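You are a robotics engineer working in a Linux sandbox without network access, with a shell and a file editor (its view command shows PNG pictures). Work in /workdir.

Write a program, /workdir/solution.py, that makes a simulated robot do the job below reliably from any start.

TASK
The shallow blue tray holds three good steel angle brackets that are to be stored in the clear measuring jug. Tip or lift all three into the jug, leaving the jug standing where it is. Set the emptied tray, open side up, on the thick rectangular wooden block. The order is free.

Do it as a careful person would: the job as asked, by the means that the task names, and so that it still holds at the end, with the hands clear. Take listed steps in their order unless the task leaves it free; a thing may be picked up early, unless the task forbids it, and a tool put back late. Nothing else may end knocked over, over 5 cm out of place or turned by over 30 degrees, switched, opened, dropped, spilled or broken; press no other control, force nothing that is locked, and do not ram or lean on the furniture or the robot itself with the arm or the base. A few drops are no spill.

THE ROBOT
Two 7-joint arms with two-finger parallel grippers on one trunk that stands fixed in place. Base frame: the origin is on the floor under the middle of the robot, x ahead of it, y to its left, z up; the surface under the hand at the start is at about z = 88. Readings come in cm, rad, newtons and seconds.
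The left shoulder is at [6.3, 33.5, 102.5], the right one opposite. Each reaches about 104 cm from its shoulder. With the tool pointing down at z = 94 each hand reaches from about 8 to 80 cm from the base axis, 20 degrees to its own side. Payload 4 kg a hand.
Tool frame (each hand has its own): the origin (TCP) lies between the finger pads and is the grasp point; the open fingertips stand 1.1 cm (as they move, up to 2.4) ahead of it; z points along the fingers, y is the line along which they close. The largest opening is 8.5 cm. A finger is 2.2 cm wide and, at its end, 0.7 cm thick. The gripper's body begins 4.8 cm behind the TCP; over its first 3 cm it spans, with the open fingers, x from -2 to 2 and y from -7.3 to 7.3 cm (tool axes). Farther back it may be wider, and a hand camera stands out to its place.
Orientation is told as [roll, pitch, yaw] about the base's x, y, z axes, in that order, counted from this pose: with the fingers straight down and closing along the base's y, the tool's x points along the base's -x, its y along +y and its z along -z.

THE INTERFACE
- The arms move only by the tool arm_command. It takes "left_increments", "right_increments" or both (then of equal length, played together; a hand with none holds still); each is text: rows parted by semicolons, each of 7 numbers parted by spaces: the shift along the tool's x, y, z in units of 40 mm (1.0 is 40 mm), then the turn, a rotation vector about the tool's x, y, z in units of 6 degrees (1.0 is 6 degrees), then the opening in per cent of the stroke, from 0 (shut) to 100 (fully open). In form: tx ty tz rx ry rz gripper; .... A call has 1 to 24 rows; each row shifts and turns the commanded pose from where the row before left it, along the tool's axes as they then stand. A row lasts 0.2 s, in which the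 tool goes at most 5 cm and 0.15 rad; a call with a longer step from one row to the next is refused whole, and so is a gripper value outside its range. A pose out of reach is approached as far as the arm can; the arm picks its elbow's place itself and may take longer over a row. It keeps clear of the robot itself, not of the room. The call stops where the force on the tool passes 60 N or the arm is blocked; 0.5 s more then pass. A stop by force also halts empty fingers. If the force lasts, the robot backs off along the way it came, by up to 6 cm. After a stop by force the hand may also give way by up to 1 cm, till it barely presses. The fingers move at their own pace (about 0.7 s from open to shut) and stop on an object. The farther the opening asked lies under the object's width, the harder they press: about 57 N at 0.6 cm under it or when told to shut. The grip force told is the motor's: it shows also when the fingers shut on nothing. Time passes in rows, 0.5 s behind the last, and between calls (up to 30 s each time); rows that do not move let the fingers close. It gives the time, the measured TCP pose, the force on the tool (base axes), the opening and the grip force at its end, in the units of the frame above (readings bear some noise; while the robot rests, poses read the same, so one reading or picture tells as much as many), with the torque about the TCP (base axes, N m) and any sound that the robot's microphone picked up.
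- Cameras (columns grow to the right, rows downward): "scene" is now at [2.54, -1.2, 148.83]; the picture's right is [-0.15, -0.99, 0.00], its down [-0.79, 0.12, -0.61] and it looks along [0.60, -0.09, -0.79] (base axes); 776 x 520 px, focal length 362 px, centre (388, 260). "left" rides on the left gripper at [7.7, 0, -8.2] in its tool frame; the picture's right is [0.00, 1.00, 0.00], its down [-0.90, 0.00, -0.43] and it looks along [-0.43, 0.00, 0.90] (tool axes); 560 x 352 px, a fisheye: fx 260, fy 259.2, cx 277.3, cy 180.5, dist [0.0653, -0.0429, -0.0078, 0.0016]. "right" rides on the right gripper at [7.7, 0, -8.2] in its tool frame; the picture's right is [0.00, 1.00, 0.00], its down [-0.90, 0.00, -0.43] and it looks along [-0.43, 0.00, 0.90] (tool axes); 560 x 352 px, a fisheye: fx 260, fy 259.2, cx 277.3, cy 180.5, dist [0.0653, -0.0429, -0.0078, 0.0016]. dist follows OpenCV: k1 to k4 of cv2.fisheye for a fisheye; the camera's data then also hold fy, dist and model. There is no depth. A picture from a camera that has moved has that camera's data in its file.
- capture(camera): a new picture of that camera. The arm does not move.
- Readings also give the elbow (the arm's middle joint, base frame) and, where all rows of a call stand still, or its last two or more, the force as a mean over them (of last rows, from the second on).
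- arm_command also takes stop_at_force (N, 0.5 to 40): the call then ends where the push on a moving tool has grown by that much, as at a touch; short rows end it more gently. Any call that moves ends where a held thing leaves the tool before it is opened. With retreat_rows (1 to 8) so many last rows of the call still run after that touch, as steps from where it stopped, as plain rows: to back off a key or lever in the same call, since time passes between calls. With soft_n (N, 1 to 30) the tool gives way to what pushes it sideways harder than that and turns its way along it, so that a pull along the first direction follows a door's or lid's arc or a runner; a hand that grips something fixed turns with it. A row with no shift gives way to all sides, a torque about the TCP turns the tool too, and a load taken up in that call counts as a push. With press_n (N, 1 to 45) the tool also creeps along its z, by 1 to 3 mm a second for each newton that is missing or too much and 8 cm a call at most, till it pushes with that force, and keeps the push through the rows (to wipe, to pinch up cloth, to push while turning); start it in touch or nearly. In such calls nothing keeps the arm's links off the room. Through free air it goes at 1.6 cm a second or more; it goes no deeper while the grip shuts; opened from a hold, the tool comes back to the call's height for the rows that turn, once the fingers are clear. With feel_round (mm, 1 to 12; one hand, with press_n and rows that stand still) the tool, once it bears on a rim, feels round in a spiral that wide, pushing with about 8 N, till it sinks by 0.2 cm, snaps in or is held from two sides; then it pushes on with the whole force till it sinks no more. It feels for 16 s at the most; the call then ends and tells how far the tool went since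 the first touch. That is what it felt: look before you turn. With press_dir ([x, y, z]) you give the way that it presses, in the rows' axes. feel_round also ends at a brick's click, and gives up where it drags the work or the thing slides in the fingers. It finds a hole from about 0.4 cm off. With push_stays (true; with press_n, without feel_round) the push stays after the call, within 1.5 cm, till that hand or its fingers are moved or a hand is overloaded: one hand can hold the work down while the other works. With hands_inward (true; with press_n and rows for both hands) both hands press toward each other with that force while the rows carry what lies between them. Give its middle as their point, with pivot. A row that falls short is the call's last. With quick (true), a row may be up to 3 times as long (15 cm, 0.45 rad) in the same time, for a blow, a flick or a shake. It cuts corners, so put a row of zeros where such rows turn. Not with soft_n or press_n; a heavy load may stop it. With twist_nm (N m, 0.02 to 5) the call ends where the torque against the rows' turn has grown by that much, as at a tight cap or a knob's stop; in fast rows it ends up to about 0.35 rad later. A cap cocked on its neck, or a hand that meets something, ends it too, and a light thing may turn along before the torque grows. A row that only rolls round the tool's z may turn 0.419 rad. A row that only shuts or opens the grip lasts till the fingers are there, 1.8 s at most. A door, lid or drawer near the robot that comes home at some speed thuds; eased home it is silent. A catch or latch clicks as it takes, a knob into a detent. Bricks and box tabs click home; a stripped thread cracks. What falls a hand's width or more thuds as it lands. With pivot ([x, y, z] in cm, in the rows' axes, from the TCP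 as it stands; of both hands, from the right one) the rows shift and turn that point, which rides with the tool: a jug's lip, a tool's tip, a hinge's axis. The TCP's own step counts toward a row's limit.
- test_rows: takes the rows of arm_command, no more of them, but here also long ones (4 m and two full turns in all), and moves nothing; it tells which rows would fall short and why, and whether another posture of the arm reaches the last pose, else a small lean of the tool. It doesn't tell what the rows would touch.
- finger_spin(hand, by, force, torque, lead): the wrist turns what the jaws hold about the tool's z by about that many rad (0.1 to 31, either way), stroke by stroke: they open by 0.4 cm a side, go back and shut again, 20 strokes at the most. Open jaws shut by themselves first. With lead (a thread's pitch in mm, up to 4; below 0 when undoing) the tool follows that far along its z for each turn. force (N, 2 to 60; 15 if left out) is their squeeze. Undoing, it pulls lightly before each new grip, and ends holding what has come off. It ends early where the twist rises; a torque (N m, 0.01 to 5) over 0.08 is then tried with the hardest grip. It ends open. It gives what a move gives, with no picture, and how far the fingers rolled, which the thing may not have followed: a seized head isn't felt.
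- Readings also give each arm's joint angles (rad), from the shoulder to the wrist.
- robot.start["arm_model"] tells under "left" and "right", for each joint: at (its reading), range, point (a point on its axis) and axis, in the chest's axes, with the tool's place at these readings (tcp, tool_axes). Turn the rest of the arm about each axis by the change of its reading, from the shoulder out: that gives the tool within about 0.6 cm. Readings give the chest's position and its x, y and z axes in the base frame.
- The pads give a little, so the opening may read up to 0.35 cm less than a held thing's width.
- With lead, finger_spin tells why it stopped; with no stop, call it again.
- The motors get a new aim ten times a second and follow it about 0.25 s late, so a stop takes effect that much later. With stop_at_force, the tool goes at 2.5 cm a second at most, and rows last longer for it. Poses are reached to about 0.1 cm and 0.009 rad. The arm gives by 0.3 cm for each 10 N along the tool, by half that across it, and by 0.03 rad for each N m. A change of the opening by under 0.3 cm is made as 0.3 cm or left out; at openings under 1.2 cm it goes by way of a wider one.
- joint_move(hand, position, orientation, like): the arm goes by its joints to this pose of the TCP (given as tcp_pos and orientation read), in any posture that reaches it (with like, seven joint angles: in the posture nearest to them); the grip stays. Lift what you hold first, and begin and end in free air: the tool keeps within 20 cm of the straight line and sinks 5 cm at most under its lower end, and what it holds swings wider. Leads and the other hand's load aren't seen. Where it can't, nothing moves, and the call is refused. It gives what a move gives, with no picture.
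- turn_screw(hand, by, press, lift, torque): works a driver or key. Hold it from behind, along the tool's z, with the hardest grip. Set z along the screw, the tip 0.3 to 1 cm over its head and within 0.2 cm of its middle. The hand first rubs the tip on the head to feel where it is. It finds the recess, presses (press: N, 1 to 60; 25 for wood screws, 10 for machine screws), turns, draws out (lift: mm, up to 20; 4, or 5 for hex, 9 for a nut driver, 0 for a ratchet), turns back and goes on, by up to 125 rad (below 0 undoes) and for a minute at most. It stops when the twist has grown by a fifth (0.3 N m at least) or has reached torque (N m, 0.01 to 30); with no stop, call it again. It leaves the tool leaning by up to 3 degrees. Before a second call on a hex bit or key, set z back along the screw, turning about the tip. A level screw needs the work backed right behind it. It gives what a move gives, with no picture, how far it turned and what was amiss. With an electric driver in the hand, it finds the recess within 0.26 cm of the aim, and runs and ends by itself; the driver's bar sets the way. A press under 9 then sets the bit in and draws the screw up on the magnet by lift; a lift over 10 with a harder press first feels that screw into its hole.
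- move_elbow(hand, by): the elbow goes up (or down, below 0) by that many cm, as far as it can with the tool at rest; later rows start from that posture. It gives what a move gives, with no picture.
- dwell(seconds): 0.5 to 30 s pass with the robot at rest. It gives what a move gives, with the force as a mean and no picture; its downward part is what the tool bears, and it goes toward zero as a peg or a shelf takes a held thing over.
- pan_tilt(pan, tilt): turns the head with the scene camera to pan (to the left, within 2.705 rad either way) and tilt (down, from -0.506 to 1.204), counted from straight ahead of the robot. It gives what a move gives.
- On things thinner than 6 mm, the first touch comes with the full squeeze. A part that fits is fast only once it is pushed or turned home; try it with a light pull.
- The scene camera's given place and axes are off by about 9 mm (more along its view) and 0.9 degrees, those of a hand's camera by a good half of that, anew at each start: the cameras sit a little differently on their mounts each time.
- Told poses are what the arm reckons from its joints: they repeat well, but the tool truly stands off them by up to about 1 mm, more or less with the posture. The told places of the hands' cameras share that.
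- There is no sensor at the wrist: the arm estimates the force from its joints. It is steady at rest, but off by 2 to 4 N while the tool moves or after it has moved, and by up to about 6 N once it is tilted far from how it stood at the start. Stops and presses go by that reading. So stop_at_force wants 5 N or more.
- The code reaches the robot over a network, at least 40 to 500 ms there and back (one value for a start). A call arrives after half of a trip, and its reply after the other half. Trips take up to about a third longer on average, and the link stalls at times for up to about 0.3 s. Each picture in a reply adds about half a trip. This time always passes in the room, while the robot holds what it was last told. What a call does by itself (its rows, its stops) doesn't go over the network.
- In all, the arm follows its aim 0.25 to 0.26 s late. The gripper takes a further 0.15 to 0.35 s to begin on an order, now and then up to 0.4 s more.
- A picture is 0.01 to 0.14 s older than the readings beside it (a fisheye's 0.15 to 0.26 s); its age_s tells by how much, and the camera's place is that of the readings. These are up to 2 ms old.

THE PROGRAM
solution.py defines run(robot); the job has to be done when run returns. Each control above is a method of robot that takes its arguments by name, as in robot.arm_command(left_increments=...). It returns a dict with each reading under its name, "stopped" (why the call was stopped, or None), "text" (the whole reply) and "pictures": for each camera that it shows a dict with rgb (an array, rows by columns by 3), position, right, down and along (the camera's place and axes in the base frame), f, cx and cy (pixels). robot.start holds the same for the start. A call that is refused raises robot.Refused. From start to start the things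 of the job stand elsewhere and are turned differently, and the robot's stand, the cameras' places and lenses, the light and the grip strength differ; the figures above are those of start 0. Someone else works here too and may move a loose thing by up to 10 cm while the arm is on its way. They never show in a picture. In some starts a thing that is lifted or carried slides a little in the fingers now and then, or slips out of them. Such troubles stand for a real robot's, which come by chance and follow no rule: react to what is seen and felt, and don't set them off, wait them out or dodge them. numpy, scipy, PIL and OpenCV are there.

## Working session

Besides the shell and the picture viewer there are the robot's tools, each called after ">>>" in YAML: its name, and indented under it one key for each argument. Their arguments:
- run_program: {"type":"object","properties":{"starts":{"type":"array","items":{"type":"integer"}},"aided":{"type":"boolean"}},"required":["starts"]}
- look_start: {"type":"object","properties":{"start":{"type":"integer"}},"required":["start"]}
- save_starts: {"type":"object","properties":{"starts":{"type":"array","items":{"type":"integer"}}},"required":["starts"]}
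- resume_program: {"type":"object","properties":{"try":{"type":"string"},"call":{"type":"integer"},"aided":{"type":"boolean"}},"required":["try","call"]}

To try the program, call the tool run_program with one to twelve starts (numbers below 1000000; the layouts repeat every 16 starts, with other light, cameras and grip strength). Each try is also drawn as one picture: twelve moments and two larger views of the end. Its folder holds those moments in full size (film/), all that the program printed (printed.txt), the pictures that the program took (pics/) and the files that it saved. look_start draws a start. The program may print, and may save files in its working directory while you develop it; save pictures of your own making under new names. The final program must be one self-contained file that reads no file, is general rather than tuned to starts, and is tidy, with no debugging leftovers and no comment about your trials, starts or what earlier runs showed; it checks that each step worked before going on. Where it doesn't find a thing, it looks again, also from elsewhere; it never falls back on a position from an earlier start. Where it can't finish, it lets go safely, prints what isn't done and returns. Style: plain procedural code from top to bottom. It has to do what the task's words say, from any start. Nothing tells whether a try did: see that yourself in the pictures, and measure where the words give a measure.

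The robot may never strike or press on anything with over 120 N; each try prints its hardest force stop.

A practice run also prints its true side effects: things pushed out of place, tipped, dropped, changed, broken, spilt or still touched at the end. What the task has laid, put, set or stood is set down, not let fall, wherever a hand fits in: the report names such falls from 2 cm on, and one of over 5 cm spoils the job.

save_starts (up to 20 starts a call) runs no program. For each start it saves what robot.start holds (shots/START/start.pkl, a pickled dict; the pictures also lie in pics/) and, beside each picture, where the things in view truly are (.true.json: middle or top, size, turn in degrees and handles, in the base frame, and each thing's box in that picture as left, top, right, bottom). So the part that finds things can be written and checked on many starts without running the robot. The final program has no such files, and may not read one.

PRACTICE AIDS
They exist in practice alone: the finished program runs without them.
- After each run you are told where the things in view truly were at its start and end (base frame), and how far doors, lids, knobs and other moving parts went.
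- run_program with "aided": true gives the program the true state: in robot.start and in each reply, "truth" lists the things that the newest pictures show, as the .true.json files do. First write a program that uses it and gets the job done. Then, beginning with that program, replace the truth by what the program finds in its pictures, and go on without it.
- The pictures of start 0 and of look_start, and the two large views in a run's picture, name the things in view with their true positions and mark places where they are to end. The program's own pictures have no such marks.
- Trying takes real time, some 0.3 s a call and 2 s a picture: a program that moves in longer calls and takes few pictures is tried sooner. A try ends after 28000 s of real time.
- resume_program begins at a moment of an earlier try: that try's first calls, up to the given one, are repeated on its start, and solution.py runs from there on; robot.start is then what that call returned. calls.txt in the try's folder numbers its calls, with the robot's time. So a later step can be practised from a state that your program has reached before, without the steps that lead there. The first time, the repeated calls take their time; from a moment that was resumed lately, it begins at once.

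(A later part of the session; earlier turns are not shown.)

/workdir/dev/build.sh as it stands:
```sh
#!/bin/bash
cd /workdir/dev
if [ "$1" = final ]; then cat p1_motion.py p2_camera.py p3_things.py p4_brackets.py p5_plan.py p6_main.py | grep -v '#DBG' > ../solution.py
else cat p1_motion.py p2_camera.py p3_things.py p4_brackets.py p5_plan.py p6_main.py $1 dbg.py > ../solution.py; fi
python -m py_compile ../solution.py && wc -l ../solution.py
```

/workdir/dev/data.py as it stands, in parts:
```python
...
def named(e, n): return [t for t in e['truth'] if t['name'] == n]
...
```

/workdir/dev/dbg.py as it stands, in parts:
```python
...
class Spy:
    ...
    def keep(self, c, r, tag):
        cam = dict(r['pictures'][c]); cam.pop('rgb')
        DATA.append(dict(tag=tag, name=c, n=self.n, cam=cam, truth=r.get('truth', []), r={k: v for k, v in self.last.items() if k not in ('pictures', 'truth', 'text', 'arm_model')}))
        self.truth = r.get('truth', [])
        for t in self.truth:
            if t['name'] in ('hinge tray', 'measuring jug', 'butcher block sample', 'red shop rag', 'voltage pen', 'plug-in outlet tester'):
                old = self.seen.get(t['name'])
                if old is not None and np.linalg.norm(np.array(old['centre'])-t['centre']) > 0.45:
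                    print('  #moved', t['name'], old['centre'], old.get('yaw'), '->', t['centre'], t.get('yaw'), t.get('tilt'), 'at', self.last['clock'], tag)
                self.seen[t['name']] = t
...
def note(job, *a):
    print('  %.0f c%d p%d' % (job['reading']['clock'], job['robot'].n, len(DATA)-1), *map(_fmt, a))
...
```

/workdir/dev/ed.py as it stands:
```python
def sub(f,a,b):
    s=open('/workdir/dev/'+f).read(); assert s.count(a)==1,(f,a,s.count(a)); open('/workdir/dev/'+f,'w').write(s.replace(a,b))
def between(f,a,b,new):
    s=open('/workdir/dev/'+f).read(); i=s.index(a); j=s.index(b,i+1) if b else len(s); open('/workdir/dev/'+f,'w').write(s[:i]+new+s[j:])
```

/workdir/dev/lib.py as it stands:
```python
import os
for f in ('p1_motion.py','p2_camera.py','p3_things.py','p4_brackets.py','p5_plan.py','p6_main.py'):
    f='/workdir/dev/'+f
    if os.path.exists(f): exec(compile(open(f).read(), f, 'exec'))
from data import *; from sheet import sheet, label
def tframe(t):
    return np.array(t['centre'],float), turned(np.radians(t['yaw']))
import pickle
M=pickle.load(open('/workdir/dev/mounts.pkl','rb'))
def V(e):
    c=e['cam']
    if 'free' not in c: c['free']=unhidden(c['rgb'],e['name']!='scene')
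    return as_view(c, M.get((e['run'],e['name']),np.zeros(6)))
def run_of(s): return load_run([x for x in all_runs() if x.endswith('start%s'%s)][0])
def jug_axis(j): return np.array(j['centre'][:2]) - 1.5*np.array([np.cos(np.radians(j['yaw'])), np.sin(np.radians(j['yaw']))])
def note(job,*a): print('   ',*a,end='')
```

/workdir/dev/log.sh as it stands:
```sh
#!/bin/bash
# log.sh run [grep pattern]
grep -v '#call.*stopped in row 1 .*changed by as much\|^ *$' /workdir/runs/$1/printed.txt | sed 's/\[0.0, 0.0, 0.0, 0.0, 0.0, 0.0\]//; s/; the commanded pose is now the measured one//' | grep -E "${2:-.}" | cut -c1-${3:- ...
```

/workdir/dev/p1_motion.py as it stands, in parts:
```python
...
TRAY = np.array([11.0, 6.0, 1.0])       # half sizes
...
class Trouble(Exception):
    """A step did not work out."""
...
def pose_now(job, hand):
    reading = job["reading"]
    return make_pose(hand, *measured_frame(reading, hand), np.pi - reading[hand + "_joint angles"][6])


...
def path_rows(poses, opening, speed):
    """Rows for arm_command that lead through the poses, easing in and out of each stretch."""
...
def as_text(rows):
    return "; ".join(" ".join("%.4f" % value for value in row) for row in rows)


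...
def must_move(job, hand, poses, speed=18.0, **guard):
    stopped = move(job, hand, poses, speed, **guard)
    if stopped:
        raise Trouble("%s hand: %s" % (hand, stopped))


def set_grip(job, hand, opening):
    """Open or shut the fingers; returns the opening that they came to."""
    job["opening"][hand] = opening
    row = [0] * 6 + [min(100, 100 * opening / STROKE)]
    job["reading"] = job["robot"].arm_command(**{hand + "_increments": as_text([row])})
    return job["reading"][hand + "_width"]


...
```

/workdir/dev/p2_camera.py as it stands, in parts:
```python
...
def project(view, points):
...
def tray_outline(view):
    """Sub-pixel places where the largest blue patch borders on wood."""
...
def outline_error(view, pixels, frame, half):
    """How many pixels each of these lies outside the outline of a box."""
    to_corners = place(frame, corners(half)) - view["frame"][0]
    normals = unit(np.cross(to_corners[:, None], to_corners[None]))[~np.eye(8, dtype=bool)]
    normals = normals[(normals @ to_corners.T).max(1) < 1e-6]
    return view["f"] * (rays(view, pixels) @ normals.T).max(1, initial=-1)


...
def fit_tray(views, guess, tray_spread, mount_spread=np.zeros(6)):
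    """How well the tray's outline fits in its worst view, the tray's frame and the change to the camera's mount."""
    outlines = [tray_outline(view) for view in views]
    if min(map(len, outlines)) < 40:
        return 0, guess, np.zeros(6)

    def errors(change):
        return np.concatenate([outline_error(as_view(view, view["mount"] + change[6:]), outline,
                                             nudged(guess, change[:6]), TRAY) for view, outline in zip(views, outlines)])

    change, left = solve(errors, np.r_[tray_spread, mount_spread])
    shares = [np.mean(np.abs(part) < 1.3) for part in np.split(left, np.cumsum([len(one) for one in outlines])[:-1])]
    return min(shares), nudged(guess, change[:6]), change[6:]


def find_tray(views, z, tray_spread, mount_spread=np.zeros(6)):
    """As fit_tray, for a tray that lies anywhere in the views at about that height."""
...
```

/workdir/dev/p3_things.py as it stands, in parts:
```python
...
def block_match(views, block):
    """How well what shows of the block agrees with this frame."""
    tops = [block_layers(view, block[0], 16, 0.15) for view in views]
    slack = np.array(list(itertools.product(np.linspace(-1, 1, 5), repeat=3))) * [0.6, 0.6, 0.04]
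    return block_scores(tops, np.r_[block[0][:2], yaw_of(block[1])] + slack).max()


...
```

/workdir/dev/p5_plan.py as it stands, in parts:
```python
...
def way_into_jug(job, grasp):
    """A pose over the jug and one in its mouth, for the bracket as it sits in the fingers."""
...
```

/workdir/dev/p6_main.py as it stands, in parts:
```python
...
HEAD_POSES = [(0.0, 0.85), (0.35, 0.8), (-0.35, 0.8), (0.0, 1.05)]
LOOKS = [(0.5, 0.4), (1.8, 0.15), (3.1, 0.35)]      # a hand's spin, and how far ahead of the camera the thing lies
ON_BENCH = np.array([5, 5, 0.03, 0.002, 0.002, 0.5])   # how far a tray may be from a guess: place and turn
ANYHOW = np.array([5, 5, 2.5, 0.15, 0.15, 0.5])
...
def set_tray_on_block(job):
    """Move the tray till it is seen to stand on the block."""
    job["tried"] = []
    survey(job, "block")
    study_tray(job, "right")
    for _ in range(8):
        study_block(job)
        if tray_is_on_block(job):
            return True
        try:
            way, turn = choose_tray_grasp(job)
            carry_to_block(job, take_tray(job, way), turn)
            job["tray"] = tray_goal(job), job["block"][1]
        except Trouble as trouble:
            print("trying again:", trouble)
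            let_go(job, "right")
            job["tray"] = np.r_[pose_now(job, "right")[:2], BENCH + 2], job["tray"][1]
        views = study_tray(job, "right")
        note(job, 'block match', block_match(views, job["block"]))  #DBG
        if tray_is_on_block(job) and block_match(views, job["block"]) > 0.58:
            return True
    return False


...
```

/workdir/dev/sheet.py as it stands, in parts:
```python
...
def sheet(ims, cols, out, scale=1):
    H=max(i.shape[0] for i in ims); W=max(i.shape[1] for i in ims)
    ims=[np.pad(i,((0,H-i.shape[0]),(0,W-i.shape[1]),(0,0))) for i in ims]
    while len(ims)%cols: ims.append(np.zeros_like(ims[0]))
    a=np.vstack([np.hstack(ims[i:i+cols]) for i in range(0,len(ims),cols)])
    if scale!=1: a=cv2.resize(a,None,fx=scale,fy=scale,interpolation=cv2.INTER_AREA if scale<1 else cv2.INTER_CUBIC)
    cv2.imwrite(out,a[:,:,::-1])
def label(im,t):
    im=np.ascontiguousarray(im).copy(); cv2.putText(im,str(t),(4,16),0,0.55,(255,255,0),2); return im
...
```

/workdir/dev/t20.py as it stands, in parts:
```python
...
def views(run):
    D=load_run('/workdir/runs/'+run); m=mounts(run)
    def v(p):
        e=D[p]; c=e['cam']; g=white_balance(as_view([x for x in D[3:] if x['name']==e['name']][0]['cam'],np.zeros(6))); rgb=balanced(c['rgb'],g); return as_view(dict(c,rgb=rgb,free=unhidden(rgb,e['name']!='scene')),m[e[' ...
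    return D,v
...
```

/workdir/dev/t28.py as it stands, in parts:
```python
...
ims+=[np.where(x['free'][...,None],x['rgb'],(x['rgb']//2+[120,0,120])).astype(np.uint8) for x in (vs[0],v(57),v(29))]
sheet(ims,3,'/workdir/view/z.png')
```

>>> run_program:
  starts: [1029,9,10,11,2,3]
  aided: true

```text
start 1029: the program ran to its end; ended at 274 s after 118 calls; force stops 0; side effects: none; picture: runs/014_start1029/film.png
truly, at the start (base frame, cm): angle bracket middle [59.2, 4.3, 90.3], turned -79.0 degrees; measuring jug middle [46.7, 33.0, 95.2], turned -83.0 degrees; angle bracket middle [56.0, 11.0, 90.3], turned 180.0 degrees; angle bracket middle [55.0, 18.7, 90.3], turned 58.0 degrees; hinge tray middle [56.0, 11.0, 89.0], turned -90.0 degrees; butcher block sample middle [65.8, -21.6, 89.9], turned 26.0 degrees; red shop rag middle [46.0, -25.0, 88.3], its own corners [[51.5, -18.4, 88.1], [50.9, -18.3, 88.3], [50.9, -18.7, 88.4], [51.4, -19.0, 88.6]], 27% lying open
truly, at the end (base frame, cm): angle bracket middle [45.1, 33.9, 88.6], turned -118.0 degrees; measuring jug middle [46.8, 33.0, 95.2], turned -83.0 degrees; angle bracket middle [48.3, 31.7, 90.7], turned -105.0 degrees; angle bracket middle [47.7, 36.0, 88.6], turned 126.0 degrees; hinge tray middle [65.5, -21.4, 92.8], turned -154.0 degrees; butcher block sample middle [65.8, -21.6, 89.9], turned 26.0 degrees; test pump lever middle [60.5, -52.0, 111.3], turned to -0.0 degrees (shut 0.0, open 32.0); spare wafer downlight middle [44.0, 55.0, 88.8], turned 180.0 degrees; test cap release tab middle [40.3, -69.0, 89.4], turned to -0.0 degrees (shut 0.0, open 14.0); push-fit test cap middle [42.0, -69.0, 89.4], turned 180.0 degrees; spare wafer downlight middle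 [44.0, 72.0, 88.8], turned 180.0 degrees; test pump bleed valve middle [59.9, -68.0, 93.4], turned to 0.0 degrees (shut 0.0, open 90.0); light colour dial middle [63.0, 59.0, 91.0], turned to 0.0 degrees (shut 0.0, open 120.0); test pump piston middle [74.0, -52.0, 102.5], slid to 0.0 (shut 0.0, open 3.0); test stub union wing nut middle [62.0, -74.0, 95.4], turned to 90.0 degrees (shut 0.0, open 90.0)
truly, parts that move: light colour dial turns from 0 (shut) to 120 (open) degrees: 0 at the start, 0 to 0 on the way, 0 at the end; test pump lever turns from 0 (shut) to 32 (open) degrees: -0 at the start, -0 to -0 on the way, -0 at the end; test cap release tab turns from 0 (shut) to 14 (open) degrees: -0 at the start, -0 to -0 on the way, -0 at the end; test pump bleed valve turns from 0 (shut) to 90 (open) degrees: 0 at the start, 0 to 0 on the way, 0 at the end; test pump piston slides from 0 (shut) to 30 (open) mm: 0 at the start, 0 to 0 on the way, 0 at the end; test stub union wing nut turns from 0 (shut) to 90 (open) degrees: 90 at the start, 90 to 90 on the way, 90 at the end; ground fault reset button slides from 0 (shut) to 4 (open) mm: -0 at the start, -0 to -0 on the way, -0 at the end; ground fault test button slides from 0 (shut) to 4 (open) mm: -0 at the start, -0 to -0 on the way, -0 at the end
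 block 0.96 ([66.18, -21.74, 89.9] y27 t0)
  224 c97 p36 tray 1.00 ([55.92, 10.99, 89.0] y90 t0) [0.424, -0.197, -0.36, -0.005, -0.006, 0.005]
  230 c99 p37 block 0.92 ([65.53, -21.36, 89.9] y26 t0)
  236 c102 p38 tray still 1.00 ([0.02, -0.01, -0.05] y-0 t0)
  #moved hinge tray [56.0, 11.0, 89.0] -90.0 -> [65.7, -21.3, 94.6] -154.0 1 at 250.6 
  251 c107 p39 in hand 1.00 ([-0.01, 0.11, -0.07] y-1 t1)
  251 c107 p39 block match 0.72
  #call 109 254.6 ["stopped in row 1 (right hand): the force on the tool changed by as much as was asked; the commanded pose now lies on the row's line, as far along as t"] [36.15, 52.11, 122.89] [62.85, -16.12, 94.92]
  255 c109 p39 set down [-0.07, 0.011, 1.287]
  #moved hinge tray [65.7, -21.3, 94.6] -154.0 -> [65.5, -21.4, 92.8] -154.0 0 at 260.6 
  268 c117 p42 tray 0.97 ([65.41, -21.37, 92.81] y26 t0) [0.0, 0.0, 0.0, 0.0, 0.0, 0.0]
  268 c117 p42 block match 0.83
done: the brackets are in the jug and the tray stands on the block
#end 273.8 118 calls

start 9: the program ran to its end; ended at 345 s after 173 calls; force stops 0; side effects: none; picture: runs/014_start9/film.png
truly, at the start (base frame, cm): angle bracket middle [54.1, -1.9, 90.3], turned -16.0 degrees; measuring jug middle [79.0, 32.4, 95.2], turned -38.0 degrees; angle bracket middle [56.0, 6.0, 90.3], turned 180.0 degrees; angle bracket middle [59.5, 13.2, 90.3], turned 173.0 degrees; hinge tray middle [56.0, 6.0, 89.0], turned -90.0 degrees; butcher block sample middle [63.5, -23.7, 89.9], turned 19.0 degrees; red shop rag middle [46.0, -30.0, 88.3], its own corners [[51.5, -23.4, 88.1], [50.9, -23.3, 88.3], [50.9, -23.7, 88.4], [51.4, -24.0, 88.6]], 27% lying open
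truly, at the end (base frame, cm): angle bracket middle [79.8, 33.8, 91.5], turned 150.0 degrees; measuring jug middle [79.0, 32.5, 95.2], turned -39.0 degrees; angle bracket middle [76.9, 32.2, 88.6], turned 47.0 degrees; angle bracket middle [78.6, 35.2, 91.4], turned -120.0 degrees; hinge tray middle [63.6, -23.4, 92.8], turned -161.0 degrees; butcher block sample middle [63.5, -23.7, 89.9], turned 19.0 degrees; test pump lever middle [60.4, -57.0, 111.3], turned to -0.0 degrees (shut 0.0, open 32.0); spare wafer downlight middle [44.0, 50.0, 88.8], turned 180.0 degrees; spare wafer downlight middle [44.0, 67.0, 88.8], turned 180.0 degrees; test cap release tab middle [40.3, -74.0, 89.4], turned to -0.0 degrees (shut 0.0, open 14.0); push-fit test cap middle [42.0, -74.0, 89.4], turned 180.0 degrees; light colour dial middle [62.9, 54.0, 91.0], turned to 0.0 degrees (shut 0.0, open 120.0); red shop rag middle [46.0, -30.0, 88.3], its own corners [[51.5, -23.4, 88.1], [50.9, -23.3, 88.3], [50.9, -23.7, 88.4], [51.4, -24.0, 88.6]], 27% lying open; test pump piston middle [74.0, -57.0, 102.5], slid to 0.0 (shut 0.0, open 3.0); test pump bleed valve middle [59.9, -73.0, 93.4], turned to 0.0 degrees (shut 0.0, open 90.0); downlight test switch middle [62.7, 66.0, 90.6], turned to -0.0 degrees (shut 0.0, open 48.0)
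truly, parts that move: light colour dial turns from 0 (shut) to 120 (open) degrees: 0 at the start, 0 to 0 on the way, 0 at the end; downlight test switch turns from 0 (shut) to 48 (open) degrees: -0 at the start, -0 to -0 on the way, -0 at the end; test pump lever turns from 0 (shut) to 32 (open) degrees: -0 at the start, -0 to -0 on the way, -0 at the end; test cap release tab turns from 0 (shut) to 14 (open) degrees: -0 at the start, -0 to -0 on the way, -0 at the end; test pump piston slides from 0 (shut) to 30 (open) mm: 0 at the start, 0 to 0 on the way, 0 at the end; test pump bleed valve turns from 0 (shut) to 90 (open) degrees: 0 at the start, 0 to 0 on the way, 0 at the end; ground fault reset button slides from 0 (shut) to 4 (open) mm: -0 at the start, -0 to -0 on the way, -0 at the end; ground fault test button slides from 0 (shut) to 4 (open) mm: -0 at the start, -0 to -0 on the way, -0 at the end
9, 89.0] -91.0 0 at 299.6 
  306 c152 p54 tray 0.81 ([54.7, 5.79, 88.97] y87 t1) [0.0, 0.0, 0.0, 0.0, 0.0, 0.0]
  306 c152 p54 block match 0.88
  309 c154 p55 block 0.92 ([63.5, -23.6, 89.9] y18 t0)
  314 c157 p56 tray still 1.00 ([-0.06, -0.03, 0.15] y0 t1)
  #moved hinge tray [54.6, 5.9, 89.0] -91.0 -> [63.5, -23.5, 94.3] -162.0 1 at 325.3 
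  325 c162 p57 in hand 1.00 ([-0.23, -0.06, -0.44] y-1 t0)
  325 c162 p57 block match 0.70
  #call 164 328.4 ["stopped in row 1 (right hand): the force on the tool changed by as much as was asked; the commanded pose now lies on the row's line, as far along as t"] [36.21, 52.04, 123.05] [61.45, -18.01, 95.38]
  328 c164 p57 set down [-0.004, 0.025, 1.215]
  #moved hinge tray [63.5, -23.5, 94.3] -162.0 -> [63.6, -23.4, 92.8] -161.0 0 at 333.5 
  340 c172 p60 tray 0.91 ([63.66, -23.52, 92.78] y18 t1) [0.0, 0.0, 0.0, 0.0, 0.0, 0.0]
  340 c172 p60 block match 0.72
done: the brackets are in the jug and the tray stands on the block
#end 344.5 173 calls

start 10: the program ran to its end; ended at 258 s after 129 calls; force stops 0; side effects: none; picture: runs/014_start10/film.png
truly, at the start (base frame, cm): angle bracket middle [55.3, -14.4, 90.3], turned 92.0 degrees; measuring jug middle [72.7, 20.8, 95.2], turned 144.0 degrees; angle bracket middle [56.0, -9.0, 90.3], turned 180.0 degrees; angle bracket middle [58.7, -1.4, 90.3], turned -86.0 degrees; hinge tray middle [56.0, -9.0, 89.0], turned -90.0 degrees; butcher block sample middle [59.8, -41.1, 90.0], turned -64.0 degrees; spare wafer downlight middle [44.0, 35.0, 88.8], turned 180.0 degrees
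truly, at the end (base frame, cm): angle bracket middle [74.4, 18.6, 88.6], turned -51.0 degrees; measuring jug middle [72.7, 20.9, 95.2], turned 145.0 degrees; angle bracket middle [72.2, 22.6, 90.9], turned 91.0 degrees; angle bracket middle [75.6, 18.6, 93.3], turned 138.0 degrees; hinge tray middle [59.7, -41.3, 92.9], turned -64.0 degrees; butcher block sample middle [59.8, -41.1, 90.0], turned -64.0 degrees; test pump lever middle [60.4, -72.0, 111.3], turned to -0.0 degrees (shut 0.0, open 32.0); spare wafer downlight middle [44.0, 52.0, 88.8], turned 180.0 degrees; red shop rag middle [46.0, -44.9, 88.3], its own corners [[51.4, -38.5, 88.0], [50.9, -38.4, 88.1], [50.9, -38.7, 88.2], [51.2, -39.1, 88.1]], 27% lying open; spare wafer downlight middle [44.0, 35.0, 88.8], turned 180.0 degrees; range hood fan rotor middle [62.0, 63.6, 94.5], turned to -0.0 degrees (shut 0.0, open 360.0); downlight test switch middle [62.7, 51.0, 90.6], turned to -0.0 degrees (shut 0.0, open 48.0); light colour dial middle [62.9, 39.0, 91.0], turned to 0.0 degrees (shut 0.0, open 120.0)
truly, parts that move: range hood fan rotor turns from 0 (shut) to 360 (open) degrees: -0 at the start, -0 to -0 on the way, -0 at the end; downlight test switch turns from 0 (shut) to 48 (open) degrees: -0 at the start, -0 to -0 on the way, -0 at the end; range hood fan dial turns from 0 (shut) to 120 (open) degrees: 0 at the start, 0 to 0 on the way, 0 at the end; light colour dial turns from 0 (shut) to 120 (open) degrees: 0 at the start, 0 to 0 on the way, 0 at the end; test pump lever turns from 0 (shut) to 32 (open) degrees: -0 at the start, -0 to -0 on the way, -0 at the end; ground fault reset button slides from 0 (shut) to 4 (open) mm: -0 at the start, -0 to -0 on the way, -0 at the end; ground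 fault test button slides from 0 (shut) to 4 (open) mm: -0 at the start, -0 to -0 on the way, -0 at the end; voltage pen switch turns from 0 (shut) to 48 (open) degrees: -0 at the start, -0 to -0 on the way, -0 at the end
0.0, 0.0, 0.0, 0.0, 0.0]
  214 c108 p40 tray 0.99 ([51.32, -14.08, 88.88] y91 t0) [0.0, 0.0, 0.0, 0.0, 0.0, 0.0]
  214 c108 p40 block match 0.82
  219 c110 p41 block 0.95 ([59.67, -41.15, 89.9] y116 t0)
  224 c113 p42 tray still 1.00 ([0.16, -0.02, 0.11] y0 t0)
  #moved hinge tray [51.3, -14.0, 89.0] -89.0 -> [59.6, -41.1, 94.7] -65.0 1 at 236.3 
  236 c118 p43 in hand 1.00 ([0.19, 0.02, 0.01] y-0 t1)
  236 c118 p43 block match 0.75
  #call 120 239.3 ["stopped in row 1 (right hand): the force on the tool changed by as much as was asked; the commanded pose now lies on the row's line, as far along as t"] [36.0, 52.07, 123.03] [65.05, -38.83, 94.67]
  239 c120 p43 set down [-0.034, -0.064, 1.179]
  #moved hinge tray [59.6, -41.1, 94.7] -65.0 -> [59.7, -41.3, 92.9] -64.0 1 at 244.7 
  251 c128 p46 tray 0.97 ([59.69, -41.34, 92.78] y116 t1) [0.0, 0.0, 0.0, 0.0, 0.0, 0.0]
  251 c128 p46 block match 0.84
done: the brackets are in the jug and the tray stands on the block
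#end 257.6 129 calls

start 11: the program ran to its end; ended at 266 s after 118 calls; force stops 0; side effects: none; picture: runs/014_start11/film.png
truly, at the start (base frame, cm): angle bracket middle [43.3, -10.6, 90.3], turned 137.0 degrees; measuring jug middle [50.7, 19.0, 95.2], turned -37.0 degrees; angle bracket middle [41.0, -4.0, 90.3], turned 180.0 degrees; angle bracket middle [40.5, 3.8, 90.3], turned -75.0 degrees; hinge tray middle [41.0, -4.0, 89.0], turned -90.0 degrees; butcher block sample middle [63.6, -35.4, 89.9], turned -135.0 degrees; red ball valve middle [70.9, -29.0, 123.5], turned -96.0 degrees; red shop rag middle [31.0, -40.0, 88.3], its own corners [[36.5, -33.4, 88.1], [35.9, -33.3, 88.3], [35.9, -33.7, 88.4], [36.4, -34.0, 88.6]], 27% lying open; spare wafer downlight middle [29.0, 40.0, 88.8], turned 180.0 degrees; ground fault test button middle [76.3, -20.0, 112.0], slid to -0.0 (shut 0.0, open 0.4); ground fault reset button middle [76.3, -20.0, 108.0], slid to -0.0 (shut 0.0, open 0.4); blue ball valve middle [70.9, -41.5, 123.5], turned -84.0 degrees
truly, at the end (base frame, cm): angle bracket middle [51.0, 17.9, 90.4], turned -59.0 degrees; measuring jug middle [50.8, 18.9, 95.2], turned -37.0 degrees; angle bracket middle [48.2, 20.8, 90.4], turned -78.0 degrees; angle bracket middle [48.0, 20.5, 90.6], turned 55.0 degrees; hinge tray middle [62.1, -35.2, 92.8], turned -135.0 degrees; butcher block sample middle [63.6, -35.4, 89.9], turned -135.0 degrees; test pump lever middle [45.4, -67.0, 111.3], turned to -0.0 degrees (shut 0.0, open 32.0); test pump piston middle [59.0, -67.0, 102.5], slid to 0.0 (shut 0.0, open 3.0); downlight test switch middle [47.7, 56.0, 90.6], turned to -0.0 degrees (shut 0.0, open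 48.0); range hood fan rotor middle [47.0, 68.6, 94.5], turned to -0.0 degrees (shut 0.0, open 360.0); yellow ball valve middle [70.9, -54.0, 123.5], turned -94.0 degrees; light colour dial middle [47.9, 44.0, 91.0], turned to 0.0 degrees (shut 0.0, open 120.0); yellow ball valve lever middle [70.6, -57.5, 126.2], turned to -0.0 degrees (shut 90.0, open 0.0); spare wafer downlight middle [29.0, 57.0, 88.8], turned 180.0 degrees; blue ball valve lever middle [71.2, -45.0, 126.2], turned to -0.0 degrees (shut 90.0, open 0.0); blue ball valve middle [70.9, -41.5, 123.5], turned -84.0 degrees
truly, parts that move: ground fault test button slides from 0 (shut) to 4 (open) mm: -0 at the start, -0 to -0 on the way, -0 at the end; ground fault reset button slides from 0 (shut) to 4 (open) mm: -0 at the start, -0 to -0 on the way, -0 at the end; downlight test switch turns from 0 (shut) to 48 (open) degrees: -0 at the start, -0 to -0 on the way, -0 at the end; range hood fan rotor turns from 0 (shut) to 360 (open) degrees: -0 at the start, -0 to -0 on the way, -0 at the end; light colour dial turns from 0 (shut) to 120 (open) degrees: 0 at the start, 0 to 0 on the way, 0 at the end; test pump lever turns from 0 (shut) to 32 (open) degrees: -0 at the start, -0 to -0 on the way, -0 at the end; test pump piston slides from 0 (shut) to 30 (open) mm: 0 at the start, 0 to 0 on the way, 0 at the end; yellow ball valve lever turns from 90 (shut) to 0 (open) degrees: -0 at the start, -0 to -0 on the way, -0 at the end
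block 0.95 ([63.84, -35.37, 89.9] y45 t0)
  220 c97 p36 tray 1.00 ([41.08, -3.94, 88.97] y89 t0) [0.694, -0.05, -0.424, 0.0, -0.006, -0.0]
  225 c99 p37 block 0.97 ([63.44, -35.31, 89.9] y45 t0)
  230 c102 p38 tray still 1.00 ([-0.03, -0.11, -0.02] y-0 t0)
  #moved hinge tray [41.0, -4.0, 89.0] -90.0 -> [62.2, -35.3, 94.8] -135.0 0 at 244.9 
  245 c107 p39 in hand 0.99 ([-0.02, -0.13, -0.05] y-0 t1)
  245 c107 p39 block match 0.50
  #call 109 248.5 ["stopped in row 1 (right hand): the force on the tool changed by as much as was asked; the commanded pose now lies on the row's line, as far along as t"] [35.92, 52.02, 122.91] [57.78, -31.24, 94.91]
  248 c109 p39 set down [-0.055, -0.018, 1.174]
  #moved hinge tray [62.2, -35.3, 94.8] -135.0 -> [62.1, -35.2, 92.8] -135.0 0 at 254.8 
  262 c117 p42 tray 0.99 ([62.25, -35.23, 92.72] y45 t1) [0.0, 0.0, 0.0, 0.0, 0.0, 0.0]
  262 c117 p42 block match 0.77
done: the brackets are in the jug and the tray stands on the block
#end 266.1 118 calls

start 2: the program ran to its end; ended at 246 s after 128 calls; force stops 0; side effects: none; picture: runs/014_start2/film.png
truly, at the start (base frame, cm): angle bracket middle [39.7, -1.7, 90.3], turned -128.0 degrees; measuring jug middle [57.4, 36.1, 95.2], turned 52.0 degrees; angle bracket middle [41.0, 6.0, 90.3], turned 180.0 degrees; angle bracket middle [41.0, 12.5, 90.3], turned 180.0 degrees; hinge tray middle [41.0, 6.0, 89.0], turned -90.0 degrees; butcher block sample middle [65.3, -20.0, 89.9], turned 99.0 degrees; red ball valve middle [70.9, -19.0, 123.5], turned -96.0 degrees; red shop rag middle [31.0, -30.0, 88.3], its own corners [[36.5, -23.4, 88.1], [35.9, -23.3, 88.3], [35.9, -23.7, 88.4], [36.4, -24.0, 88.6]], 27% lying open; blue ball valve lever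 middle [71.2, -35.0, 126.2], turned to -0.0 degrees (shut 90.0, open 0.0); ground fault test button middle [76.3, -10.0, 112.0], slid to -0.0 (shut 0.0, open 0.4); spare wafer downlight middle [29.0, 50.0, 88.8], turned 180.0 degrees; ground fault reset button middle [76.3, -10.0, 108.0], slid to -0.0 (shut 0.0, open 0.4)
truly, at the end (base frame, cm): angle bracket middle [60.1, 35.4, 90.0], turned -36.0 degrees; measuring jug middle [57.4, 36.2, 95.2], turned 52.0 degrees; angle bracket middle [57.8, 36.4, 90.4], turned -7.0 degrees; angle bracket middle [55.0, 33.3, 90.4], turned -142.0 degrees; hinge tray middle [65.4, -20.1, 92.8], turned -82.0 degrees; butcher block sample middle [65.3, -20.0, 89.9], turned 99.0 degrees; test pump lever middle [45.4, -57.0, 111.3], turned to -0.0 degrees (shut 0.0, open 32.0); test pump piston middle [59.0, -57.0, 102.5], slid to 0.0 (shut 0.0, open 3.0); light colour dial middle [47.9, 54.0, 91.0], turned to 0.0 degrees (shut 0.0, open 120.0); spare wafer downlight middle [29.0, 50.0, 88.8], turned 180.0 degrees; yellow ball valve lever middle [70.6, -47.5, 126.2], turned to -0.0 degrees (shut 90.0, open 0.0); spare red ball valve middle [70.9, -56.5, 123.5], turned -97.0 degrees; spare red ball valve lever middle [70.5, -60.0, 126.2], turned to 0.0 degrees (shut 90.0, open 0.0); yellow ball valve middle [70.9, -44.0, 123.5], turned -94.0 degrees; downlight test switch middle [47.7, 66.0, 90.6], turned to -0.0 degrees (shut 0.0, open 48.0); test pump bleed valve middle [44.9, -73.0, 93.4], turned to 0.0 degrees (shut 0.0, open 90.0)
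truly, parts that move: blue ball valve lever turns from 90 (shut) to 0 (open) degrees: -0 at the start, -0 to -0 on the way, -0 at the end; ground fault test button slides from 0 (shut) to 4 (open) mm: -0 at the start, -0 to -0 on the way, -0 at the end; ground fault reset button slides from 0 (shut) to 4 (open) mm: -0 at the start, -0 to -0 on the way, -0 at the end; light colour dial turns from 0 (shut) to 120 (open) degrees: 0 at the start, 0 to 0 on the way, 0 at the end; downlight test switch turns from 0 (shut) to 48 (open) degrees: -0 at the start, -0 to -0 on the way, -0 at the end; range hood fan rotor turns from 0 (shut) to 360 (open) degrees: -0 at the start, -0 to -0 on the way, -0 at the end; test pump lever turns from 0 (shut) to 32 (open) degrees: -0 at the start, -0 to -0 on the way, -0 at the end; test pump piston slides from 0 (shut) to 30 (open) mm: 0 at the start, 0 to 0 on the way, 0 at the end
0) [0.0, 0.0, 0.0, 0.0, 0.0, 0.0]
  205 c107 p40 tray 1.00 ([42.48, -0.74, 88.92] y89 t1) [0.0, 0.0, 0.0, 0.0, 0.0, 0.0]
  205 c107 p40 block match 0.76
  208 c109 p41 block 0.77 ([65.19, -20.0, 89.9] y98 t0)
  213 c112 p42 tray still 1.00 ([0.06, 0.16, 0.04] y0 t1)
  #moved hinge tray [42.4, -0.8, 89.0] -90.0 -> [65.0, -20.1, 94.6] -83.0 1 at 225.3 
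  225 c117 p43 in hand 0.99 ([0.16, 0.31, -0.02] y-0 t1)
  225 c117 p43 block match 0.78
  #call 119 228.3 ["stopped in row 1 (right hand): the force on the tool changed by as much as was asked; the commanded pose now lies on the row's line, as far along as t"] [36.01, 52.0, 123.03] [63.58, -9.37, 94.87]
  228 c119 p43 set down [0.029, 0.04, 1.188]
  #moved hinge tray [65.0, -20.1, 94.6] -83.0 -> [65.4, -20.1, 92.8] -82.0 0 at 233.6 
  240 c127 p46 tray 0.99 ([65.46, -20.11, 92.65] y98 t0) [0.0, 0.0, 0.0, 0.0, 0.0, 0.0]
  240 c127 p46 block match 0.82
done: the brackets are in the jug and the tray stands on the block
#end 245.8 128 calls

start 3: the program ran to its end; ended at 215 s after 106 calls; force stops 0; side effects: none; picture: runs/014_start3/film.png
truly, at the start (base frame, cm): angle bracket middle [52.0, -16.2, 90.3], turned 65.0 degrees; measuring jug middle [60.0, 15.4, 95.2], turned 175.0 degrees; angle bracket middle [51.0, -9.0, 90.3], turned 180.0 degrees; angle bracket middle [47.6, -2.4, 90.3], turned -60.0 degrees; hinge tray middle [51.0, -9.0, 89.0], turned -90.0 degrees; butcher block sample middle [69.8, -42.0, 89.9], turned 3.0 degrees; red shop rag middle [41.0, -45.0, 88.3], its own corners [[46.5, -38.4, 88.1], [45.9, -38.3, 88.3], [45.9, -38.7, 88.4], [46.4, -39.0, 88.6]], 27% lying open; drain pipe coupling middle [67.3, -25.6, 147.5], turned -103.0 degrees; drain pipe coupling middle [67.3, -18.9, 147.5], turned -112.0 degrees; drain pipe elbow middle [69.2, -35.9, 147.4], turned -89.0 degrees; drain pipe coupling middle [67.2, -11.9, 147.5], turned -102.0 degrees; spare wafer downlight middle [39.0, 35.0, 88.8], turned -180.0 degrees
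truly, at the end (base frame, cm): angle bracket middle [61.9, 13.0, 90.6], turned 20.0 degrees; measuring jug middle [60.0, 15.4, 95.2], turned 175.0 degrees; angle bracket middle [61.5, 13.6, 90.4], turned -157.0 degrees; angle bracket middle [58.8, 17.3, 89.9], turned 108.0 degrees; hinge tray middle [69.5, -41.9, 92.8], turned -177.0 degrees; butcher block sample middle [69.8, -42.0, 89.9], turned 3.0 degrees; test pump lever middle [55.5, -72.0, 111.3], turned to -0.0 degrees (shut 0.0, open 32.0); spare wafer downlight middle [39.0, 52.0, 88.8], turned -180.0 degrees; red shop rag middle [41.0, -45.0, 88.3], its own corners [[46.5, -38.4, 88.1], [45.9, -38.3, 88.3], [45.9, -38.7, 88.4], [46.4, -39.0, 88.6]], 27% lying open; range hood fan rotor middle [57.0, 63.6, 94.5], turned to -0.0 degrees (shut 0.0, open 360.0); spare wafer downlight middle [39.0, 35.0, 88.8], turned -180.0 degrees; downlight test switch middle [57.7, 51.0, 90.6], turned to -0.0 degrees (shut 0.0, open 48.0); light colour dial middle [57.9, 39.0, 91.0], turned to 0.0 degrees (shut 0.0, open 120.0); range hood fan dial middle [41.9, 81.0, 94.5], turned to 0.0 degrees (shut 0.0, open 120.0); test pump piston middle [69.0, -72.0, 102.5], slid to 0.0 (shut 0.0, open 3.0)
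truly, parts that move: range hood fan rotor turns from 0 (shut) to 360 (open) degrees: -0 at the start, -0 to -0 on the way, -0 at the end; downlight test switch turns from 0 (shut) to 48 (open) degrees: -0 at the start, -0 to -0 on the way, -0 at the end; light colour dial turns from 0 (shut) to 120 (open) degrees: 0 at the start, 0 to 0 on the way, 0 at the end; range hood fan dial turns from 0 (shut) to 120 (open) degrees: 0 at the start, 0 to 0 on the way, 0 at the end; test pump lever turns from 0 (shut) to 32 (open) degrees: -0 at the start, -0 to -0 on the way, -0 at the end; test pump piston slides from 0 (shut) to 30 (open) mm: 0 at the start, 0 to 0 on the way, 0 at the end; ground fault reset button slides from 0 (shut) to 4 (open) mm: -0 at the start, -0 to -0 on the way, -0 at the end; ground fault test button slides from 0 (shut) to 4 (open) mm: -0 at the start, -0 to -0 on the way, -0 at the end
c79 p29 survey block 0.89 ([70.15, -42.34, 89.9] y3 t0)
  173 c85 p32 tray 0.98 ([51.13, -8.97, 88.99] y90 t0) [-0.245, -0.404, 0.71, -0.014, -0.002, 0.0]
  178 c87 p33 block 0.94 ([69.89, -41.98, 89.9] y3 t0)
  183 c90 p34 tray still 0.97 ([0.14, -0.05, 0.16] y0 t0)
  #moved hinge tray [50.9, -9.1, 89.0] -90.0 -> [69.7, -41.9, 94.8] -177.0 0 at 197.4 
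  197 c95 p35 in hand 0.95 ([0.22, -0.18, -0.03] y0 t0)
  197 c95 p35 block match 0.74
  #call 97 200.4 ["stopped in row 1 (right hand): the force on the tool changed by as much as was asked; the commanded pose now lies on the row's line, as far along as t"] [36.09, 51.9, 123.2] [69.27, -36.01, 94.88]
  200 c97 p35 set down [0.069, -0.04, 1.174]
  #moved hinge tray [69.7, -41.9, 94.8] -177.0 -> [69.5, -41.9, 92.8] -177.0 0 at 205.7 
  212 c105 p38 tray 0.77 ([69.63, -41.84, 92.85] y2 t2) [0.0, 0.0, 0.0, 0.0, 0.0, 0.0]
  212 c105 p38 block match 0.83
done: the brackets are in the jug and the tray stands on the block
#end 215.4 106 calls
```

```bash
cd /workdir; for s in 1029 9 10 11 2 3; do echo == $s; dev/log.sh 014_start$s 'trying|giving|#call.*stopped|changed|#test|survey' 150| grep -v 'survey.* c10 \|c10 .*survey\|c4 '; dev/log.sh 014_start$s ' grip | still |jug change|in place' | awk '{printf "%s:%s ", $4, ($4=="jug"||$4=="in"||$4=="tray")?$6:$5; if($4=="still") printf "(%s) ",$6} END{print ""}'; done; dev/log.sh 014_start9 | sed -n '8,48p' | cut -c1-150
```

```text
== 1029
trying again: the fingers did not close on the bracket
  209 c91 p33 survey block 0.96 ([66.18, -21.74, 89.9] y27 t0)
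still:0.92 (0.18) grip:0.24 in:0.85 in:0.51 jug:18.78 still:0.85 (0.13) grip:0.24 in:1.05 in:0.54 jug:20.89 still:0.80 (0.22) grip:0.00 still:0.80 (0.27) grip:0.24 in:0.99 in:0.55 jug:11.19 tray:1.00 
== 9
trying again: the fingers did not close on the bracket
  #call 52 117.0 ['stopped in row 5 (left hand): the held thing left the tool'] [61.44, 12.83, 100.35] [36.0, -51.93, 123.0]
trying again: left hand: stopped in row 5 (left hand): the held thing left the tool
  #call 95 196.7 ['stopped in row 5 (left hand): the held thing left the tool'] [52.24, -1.65, 100.09] [36.01, -51.94, 122.99]
trying again: left hand: stopped in row 5 (left hand): the held thing left the tool
  266 c130 p46 survey block 0.93 ([63.43, -23.95, 89.9] y18 t0)
  #call 144 294.0 ['stopped in row 7 (right hand): the held thing left the tool'] [36.21, 52.04, 123.05] [50.47, 5.62, 96.87]
trying again: right hand: stopped in row 7 (right hand): the held thing left the tool
still:0.72 (0.24) grip:0.00 still:0.79 (0.14) grip:0.23 in:0.91 in:0.92 jug:17.84 still:0.82 (0.16) grip:0.23 jug:0.00 still:0.75 (0.29) grip:0.23 in:0.75 in:0.72 jug:24.60 still:0.81 (0.22) grip:0.23 jug:0.00 still:0.84 (0.20) grip:0.23 in:0.89 in:0.81 jug:12.78 tray:0.98 tray:1.00 
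== 10
  167 c81 p29 survey block 0.92 ([59.93, -41.17, 89.9] y116 t0)
trying again: the fingers did not close on the tray's wall
still:0.94 (0.17) grip:0.24 in:0.97 in:0.76 jug:12.81 still:0.87 (0.27) grip:0.24 in:0.95 in:0.70 jug:3.29 still:0.87 (0.27) grip:0.24 in:0.93 in:0.76 jug:10.50 tray:1.00 tray:1.00 
== 11
trying again: the fingers did not close on the bracket
  208 c91 p33 survey block 0.95 ([63.84, -35.37, 89.9] y45 t0)
still:0.78 (0.21) grip:0.00 still:0.69 (0.18) grip:0.24 in:0.73 in:0.76 jug:10.77 still:0.86 (0.21) grip:0.24 in:0.74 in:0.74 jug:24.12 still:0.89 (0.22) grip:0.24 in:0.78 in:0.64 jug:20.72 tray:1.00 
== 2
  159 c80 p29 survey block 0.86 ([65.45, -19.81, 89.9] y98 t0)
trying again: the fingers did not close on the tray's wall
still:0.81 (0.23) grip:0.23 in:0.99 in:0.72 jug:17.70 still:0.79 (0.19) grip:0.23 in:1.01 in:0.68 jug:12.97 still:0.80 (0.20) grip:0.23 in:0.92 in:0.86 jug:15.68 tray:1.00 tray:1.00 
== 3
  161 c79 p29 survey block 0.89 ([70.15, -42.34, 89.9] y3 t0)
still:0.83 (0.25) grip:0.24 in:1.00 in:0.86 jug:19.62 still:0.89 (0.21) grip:0.24 in:0.96 in:0.73 jug:11.01 still:0.82 (0.20) grip:0.24 in:0.94 in:0.63 jug:11.96 tray:0.97 
  39 c15 p8 still 0.72 0.24
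  44 c17 p8 grip 0.00 2.91 2.20 [57.963, 5.705, 92.31, 1.559, 0.0, 0.0]
trying again: the fingers did not close on the bracket
  56 c25 p11 tray 0.87 ([56.05, 5.83, 88.95] y90 t0) 
  56 c25 p11 brackets [[0.75 ([54.03, -2.22, 90.25] y-18 t4)] [0.74 ([59.61, 13.06, 90.16] y173 t3)] [0.74 ([52.98, 12.22, 90.17] y180 t2)] [0.15 ([52
  68 c28 p12 still 0.79 0.14
  73 c30 p12 grip 0.23 2.98 2.20 [54.865, 12.217, 92.311, 1.566, 0.0, 0.0]
  79 c34 p13 in place 0.91 [-0.125, 0.0]
  84 c36 p14 in place 0.92 [0.125, 0.0]
  91 c40 p15 jug 0.77 [78.024, 33.105]
  91 c40 p15 jug change 17.84
  102 c46 p18 tray 0.97 ([56.05, 5.81, 88.97] y90 t0) 
  102 c46 p18 brackets [[0.75 ([59.6, 13.06, 90.16] y173 t1)] [0.74 ([54.03, -2.09, 90.27] y-14 t2)] [0.10 ([52.06, -2.97, 88.34] y92 t135)] [0.10 ([6
  111 c49 p19 still 0.82 0.16
  116 c51 p19 grip 0.23 2.67 2.20 [61.473, 12.83, 93.018, 1.448, 0.0, 0.0]
  #call 52 117.0 ['stopped in row 5 (left hand): the held thing left the tool'] [61.44, 12.83, 100.35] [36.0, -51.93, 123.0]
trying again: left hand: stopped in row 5 (left hand): the held thing left the tool
  122 c56 p20 jug 0.73 [78.024, 33.23]
  122 c56 p20 jug change 0.00
  132 c62 p23 tray 0.95 ([56.07, 5.78, 89.01] y90 t0) 
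  132 c62 p23 brackets [[0.79 ([59.58, 13.8, 90.18] y178 t2)] [0.72 ([54.14, -2.18, 90.1] y-17 t1)] [0.17 ([59.88, 14.77, 88.52] y97 t132)] [0.11 ([60
  142 c65 p24 still 0.75 0.29
  147 c67 p24 grip 0.23 2.54 2.20 [61.61, 14.065, 92.977, 1.537, -0.057, -0.139]
  152 c71 p25 in place 0.75 [-0.25, 0.0]
  157 c73 p26 in place 0.72 [-0.125, -0.25]
  164 c77 p27 jug 0.69 [78.024, 33.23]
  164 c77 p27 jug change 24.60
  174 c83 p30 tray 0.45 ([56.03, 5.76, 89.01] y90 t0) 
  182 c89 p33 tray 0.99 ([56.04, 5.77, 88.96] y90 t0) 
  182 c89 p33 brackets [[0.77 ([54.01, -2.13, 90.26] y-14 t3)] [0.12 ([51.96, -3.01, 88.21] y-89 t135)] [0.05 ([53.27, -3.4, 88.34] y5 t135)] [0.00 ([
  190 c92 p34 still 0.81 0.22
  196 c94 p34 grip 0.23 2.61 2.20 [52.182, -1.677, 93.102, 1.318, 0.0, 0.0]
  #call 95 196.7 ['stopped in row 5 (left hand): the held thing left the tool'] [52.24, -1.65, 100.09] [36.01, -51.94, 122.99]
trying again: left hand: stopped in row 5 (left hand): the held thing left the tool
  202 c99 p35 jug 0.71 [78.024, 33.23]
  202 c99 p35 jug change 0.00
  213 c105 p38 tray 0.99 ([56.04, 5.78, 88.93] y90 t0) 
  213 c105 p38 brackets [[0.80 ([52.97, -2.29, 90.13] y4 t3)] [0.16 ([52.74, -3.39, 88.42] y89 t156)] [0.08 ([52.54, 1.09, 89.75] y95 t90)] [0.06 ([51
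  221 c108 p39 still 0.84 0.20
  225 c110 p39 grip 0.23 2.36 2.20 [51.089, -2.419, 92.953, 1.649, 0.0, 0.0]
  233 c114 p40 in place 0.89 [-0.125, 0.375]
```

```bash
cd /workdir/dev && cat > t29.py <<'E'
from lib import *
from t20 import views
import sys
ims=[]
for a in sys.argv[1:]:
    r,p=a.split(':'); p=int(p); D,v=views(r.replace('_','_start')); vs=[v(i) for i in (p-2,p-1,p)]
    T=tframe(named(D[p],'hinge tray')[0]); s,F,_=find_tray(vs,T[0][2],ANYHOW); print(a,s,F[0]-T[0])
    for x in vs:
        o=tray_outline(x); e=outline_error(x,o,F,TRAY); c=project(x,T[0]).astype(int); im=cv2.resize(x['rgb'],None,fx=2,fy=2)
        for q,k in zip(o,e): cv2.circle(im,tuple((q*2+.5).astype(int)),1,(0,255,0) if abs(k)<1.3 else (255,0,0) if k>0 else (255,255,0),-1)
        im=np.pad(im,((250,250),(270,270),(0,0)))[2*c[1]:2*c[1]+500,2*c[0]:2*c[0]+540]
        ims.append(label(im,'%s %.2f'%(a,np.mean(np.abs(e)<1.3))))
sheet(ims,3,'/workdir/view/z.png',0.85)
E
python t29.py 014_9:30 014_3:38 009_7:33
```

```text
014_9:30 0.5673575129533679 [ 0.02028905 -0.2492603  -0.00689371]
014_3:38 0.7166666666666667 [0.1288701  0.06154403 0.03956672]
009_7:33 0.8338192419825073 [ 0.08537065  0.05275884 -0.05948552]
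```

View /workdir/view/z.png

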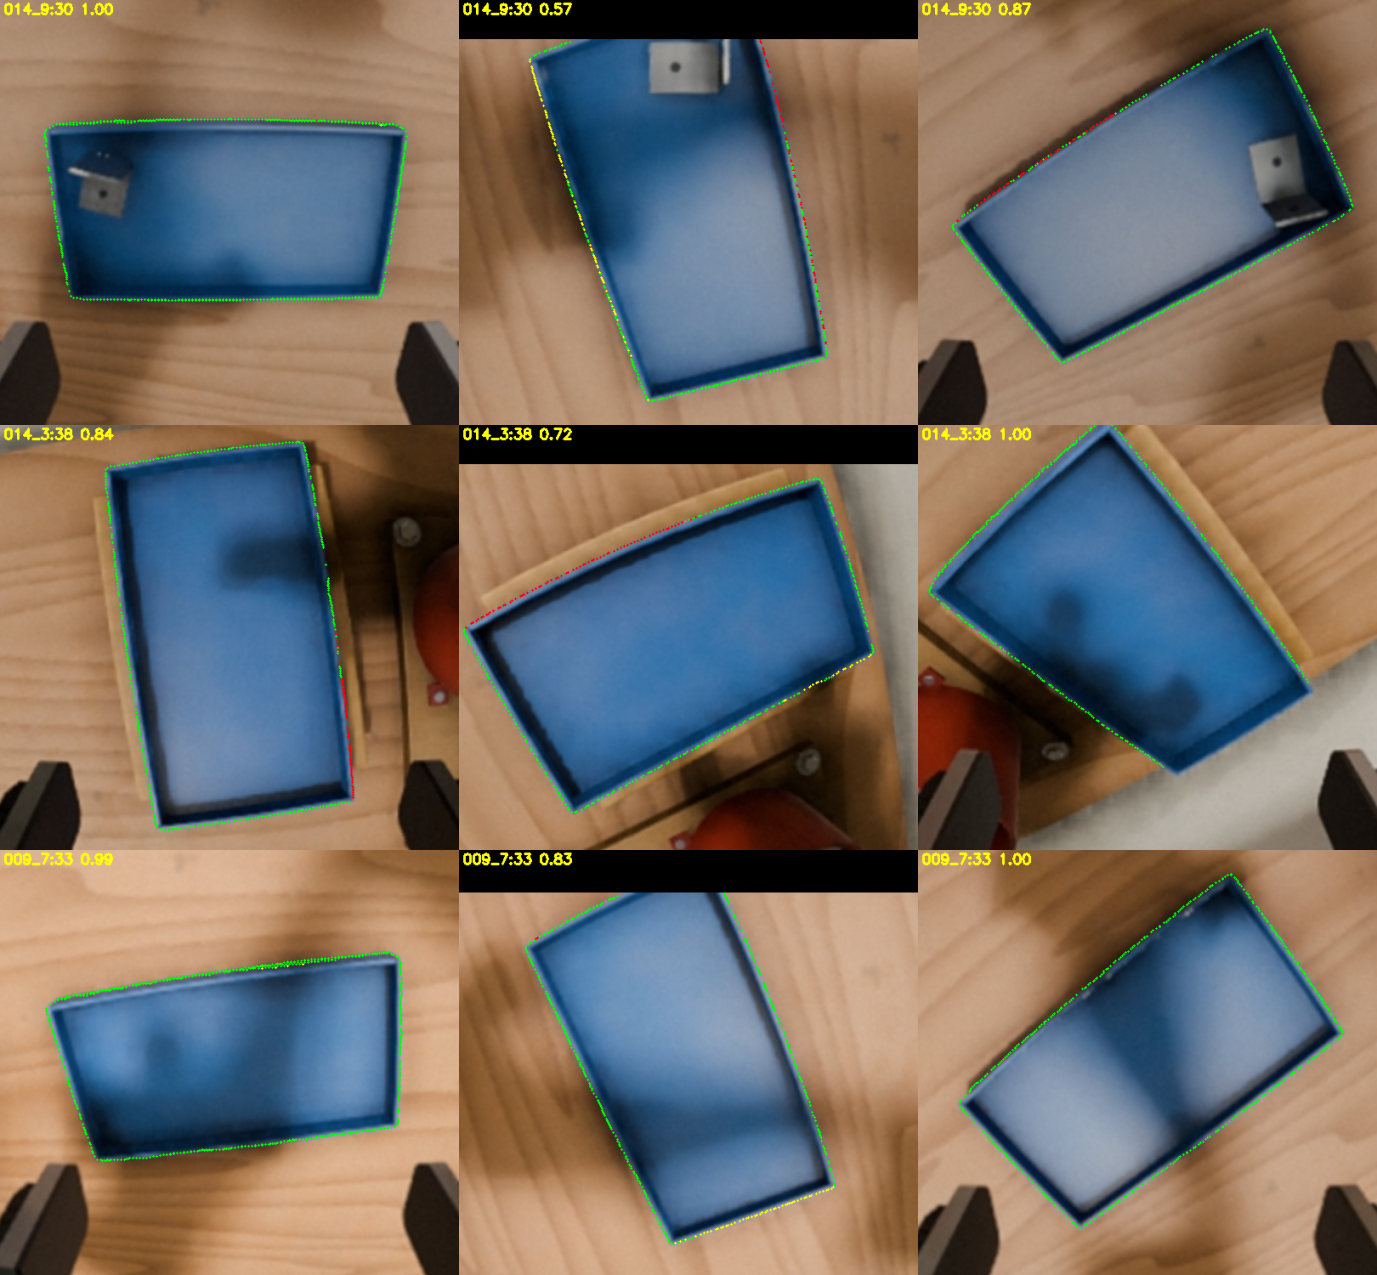

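```bash
cd /workdir/dev && python - <<'E'
from ed import *
sub('p2_camera.py','np.abs(part) < 1.3','np.abs(part) < 2.5')
sub('p6_main.py','(1.8, 0.15)','(1.8, 0.25)')
sub('p6_main.py','''        note(job, 'block match', block_match(views, job["block"]))  #DBG
''','')
E
cat > x_drop.py <<'E'


_carry = carry_to_jug
DROPS = []
def carry_to_jug(job, grasp):
    rng = np.random.default_rng(int(job["tray"][0][0] * 1000 + 7 * len(DROPS)))
    DROPS.append(0)
    if len(DROPS) not in (1, 3, 5): return _carry(job, grasp)
    must_move(job, "left", job["trail"][1:], 10.0)
    over, inside = way_into_jug(job, grasp)
    s = rng.uniform(0.1, 0.85); a = pose_now(job, "left")
    rows = path_rows([a, a + (over - a) * s], 0, 14.0)[:23]
    for r in rows[-2:]: r[6] = 60
    job["reading"] = job["robot"].arm_command(left_increments=as_text(rows))
    set_grip(job, "left", 0)
    note(job, 'TEST DROP', s, pose_now(job, "left")[:3])
    raise Trouble("test drop")
E
python - <<'E'
s=open('/workdir/dev/dbg.py').read()
s=s.replace("        self.truth = r.get('truth', [])\n","        self.truth = r.get('truth', [])\n        if c == 'scene' and self.n: print('  #brackets', [(t['centre'], t.get('tilt')) for t in self.truth if t['name'] == 'angle bracket'])\n")
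open('/workdir/dev/dbg.py','w').write(s)
E
./build.sh x_drop.py
```

```text
1333 ../solution.py
```

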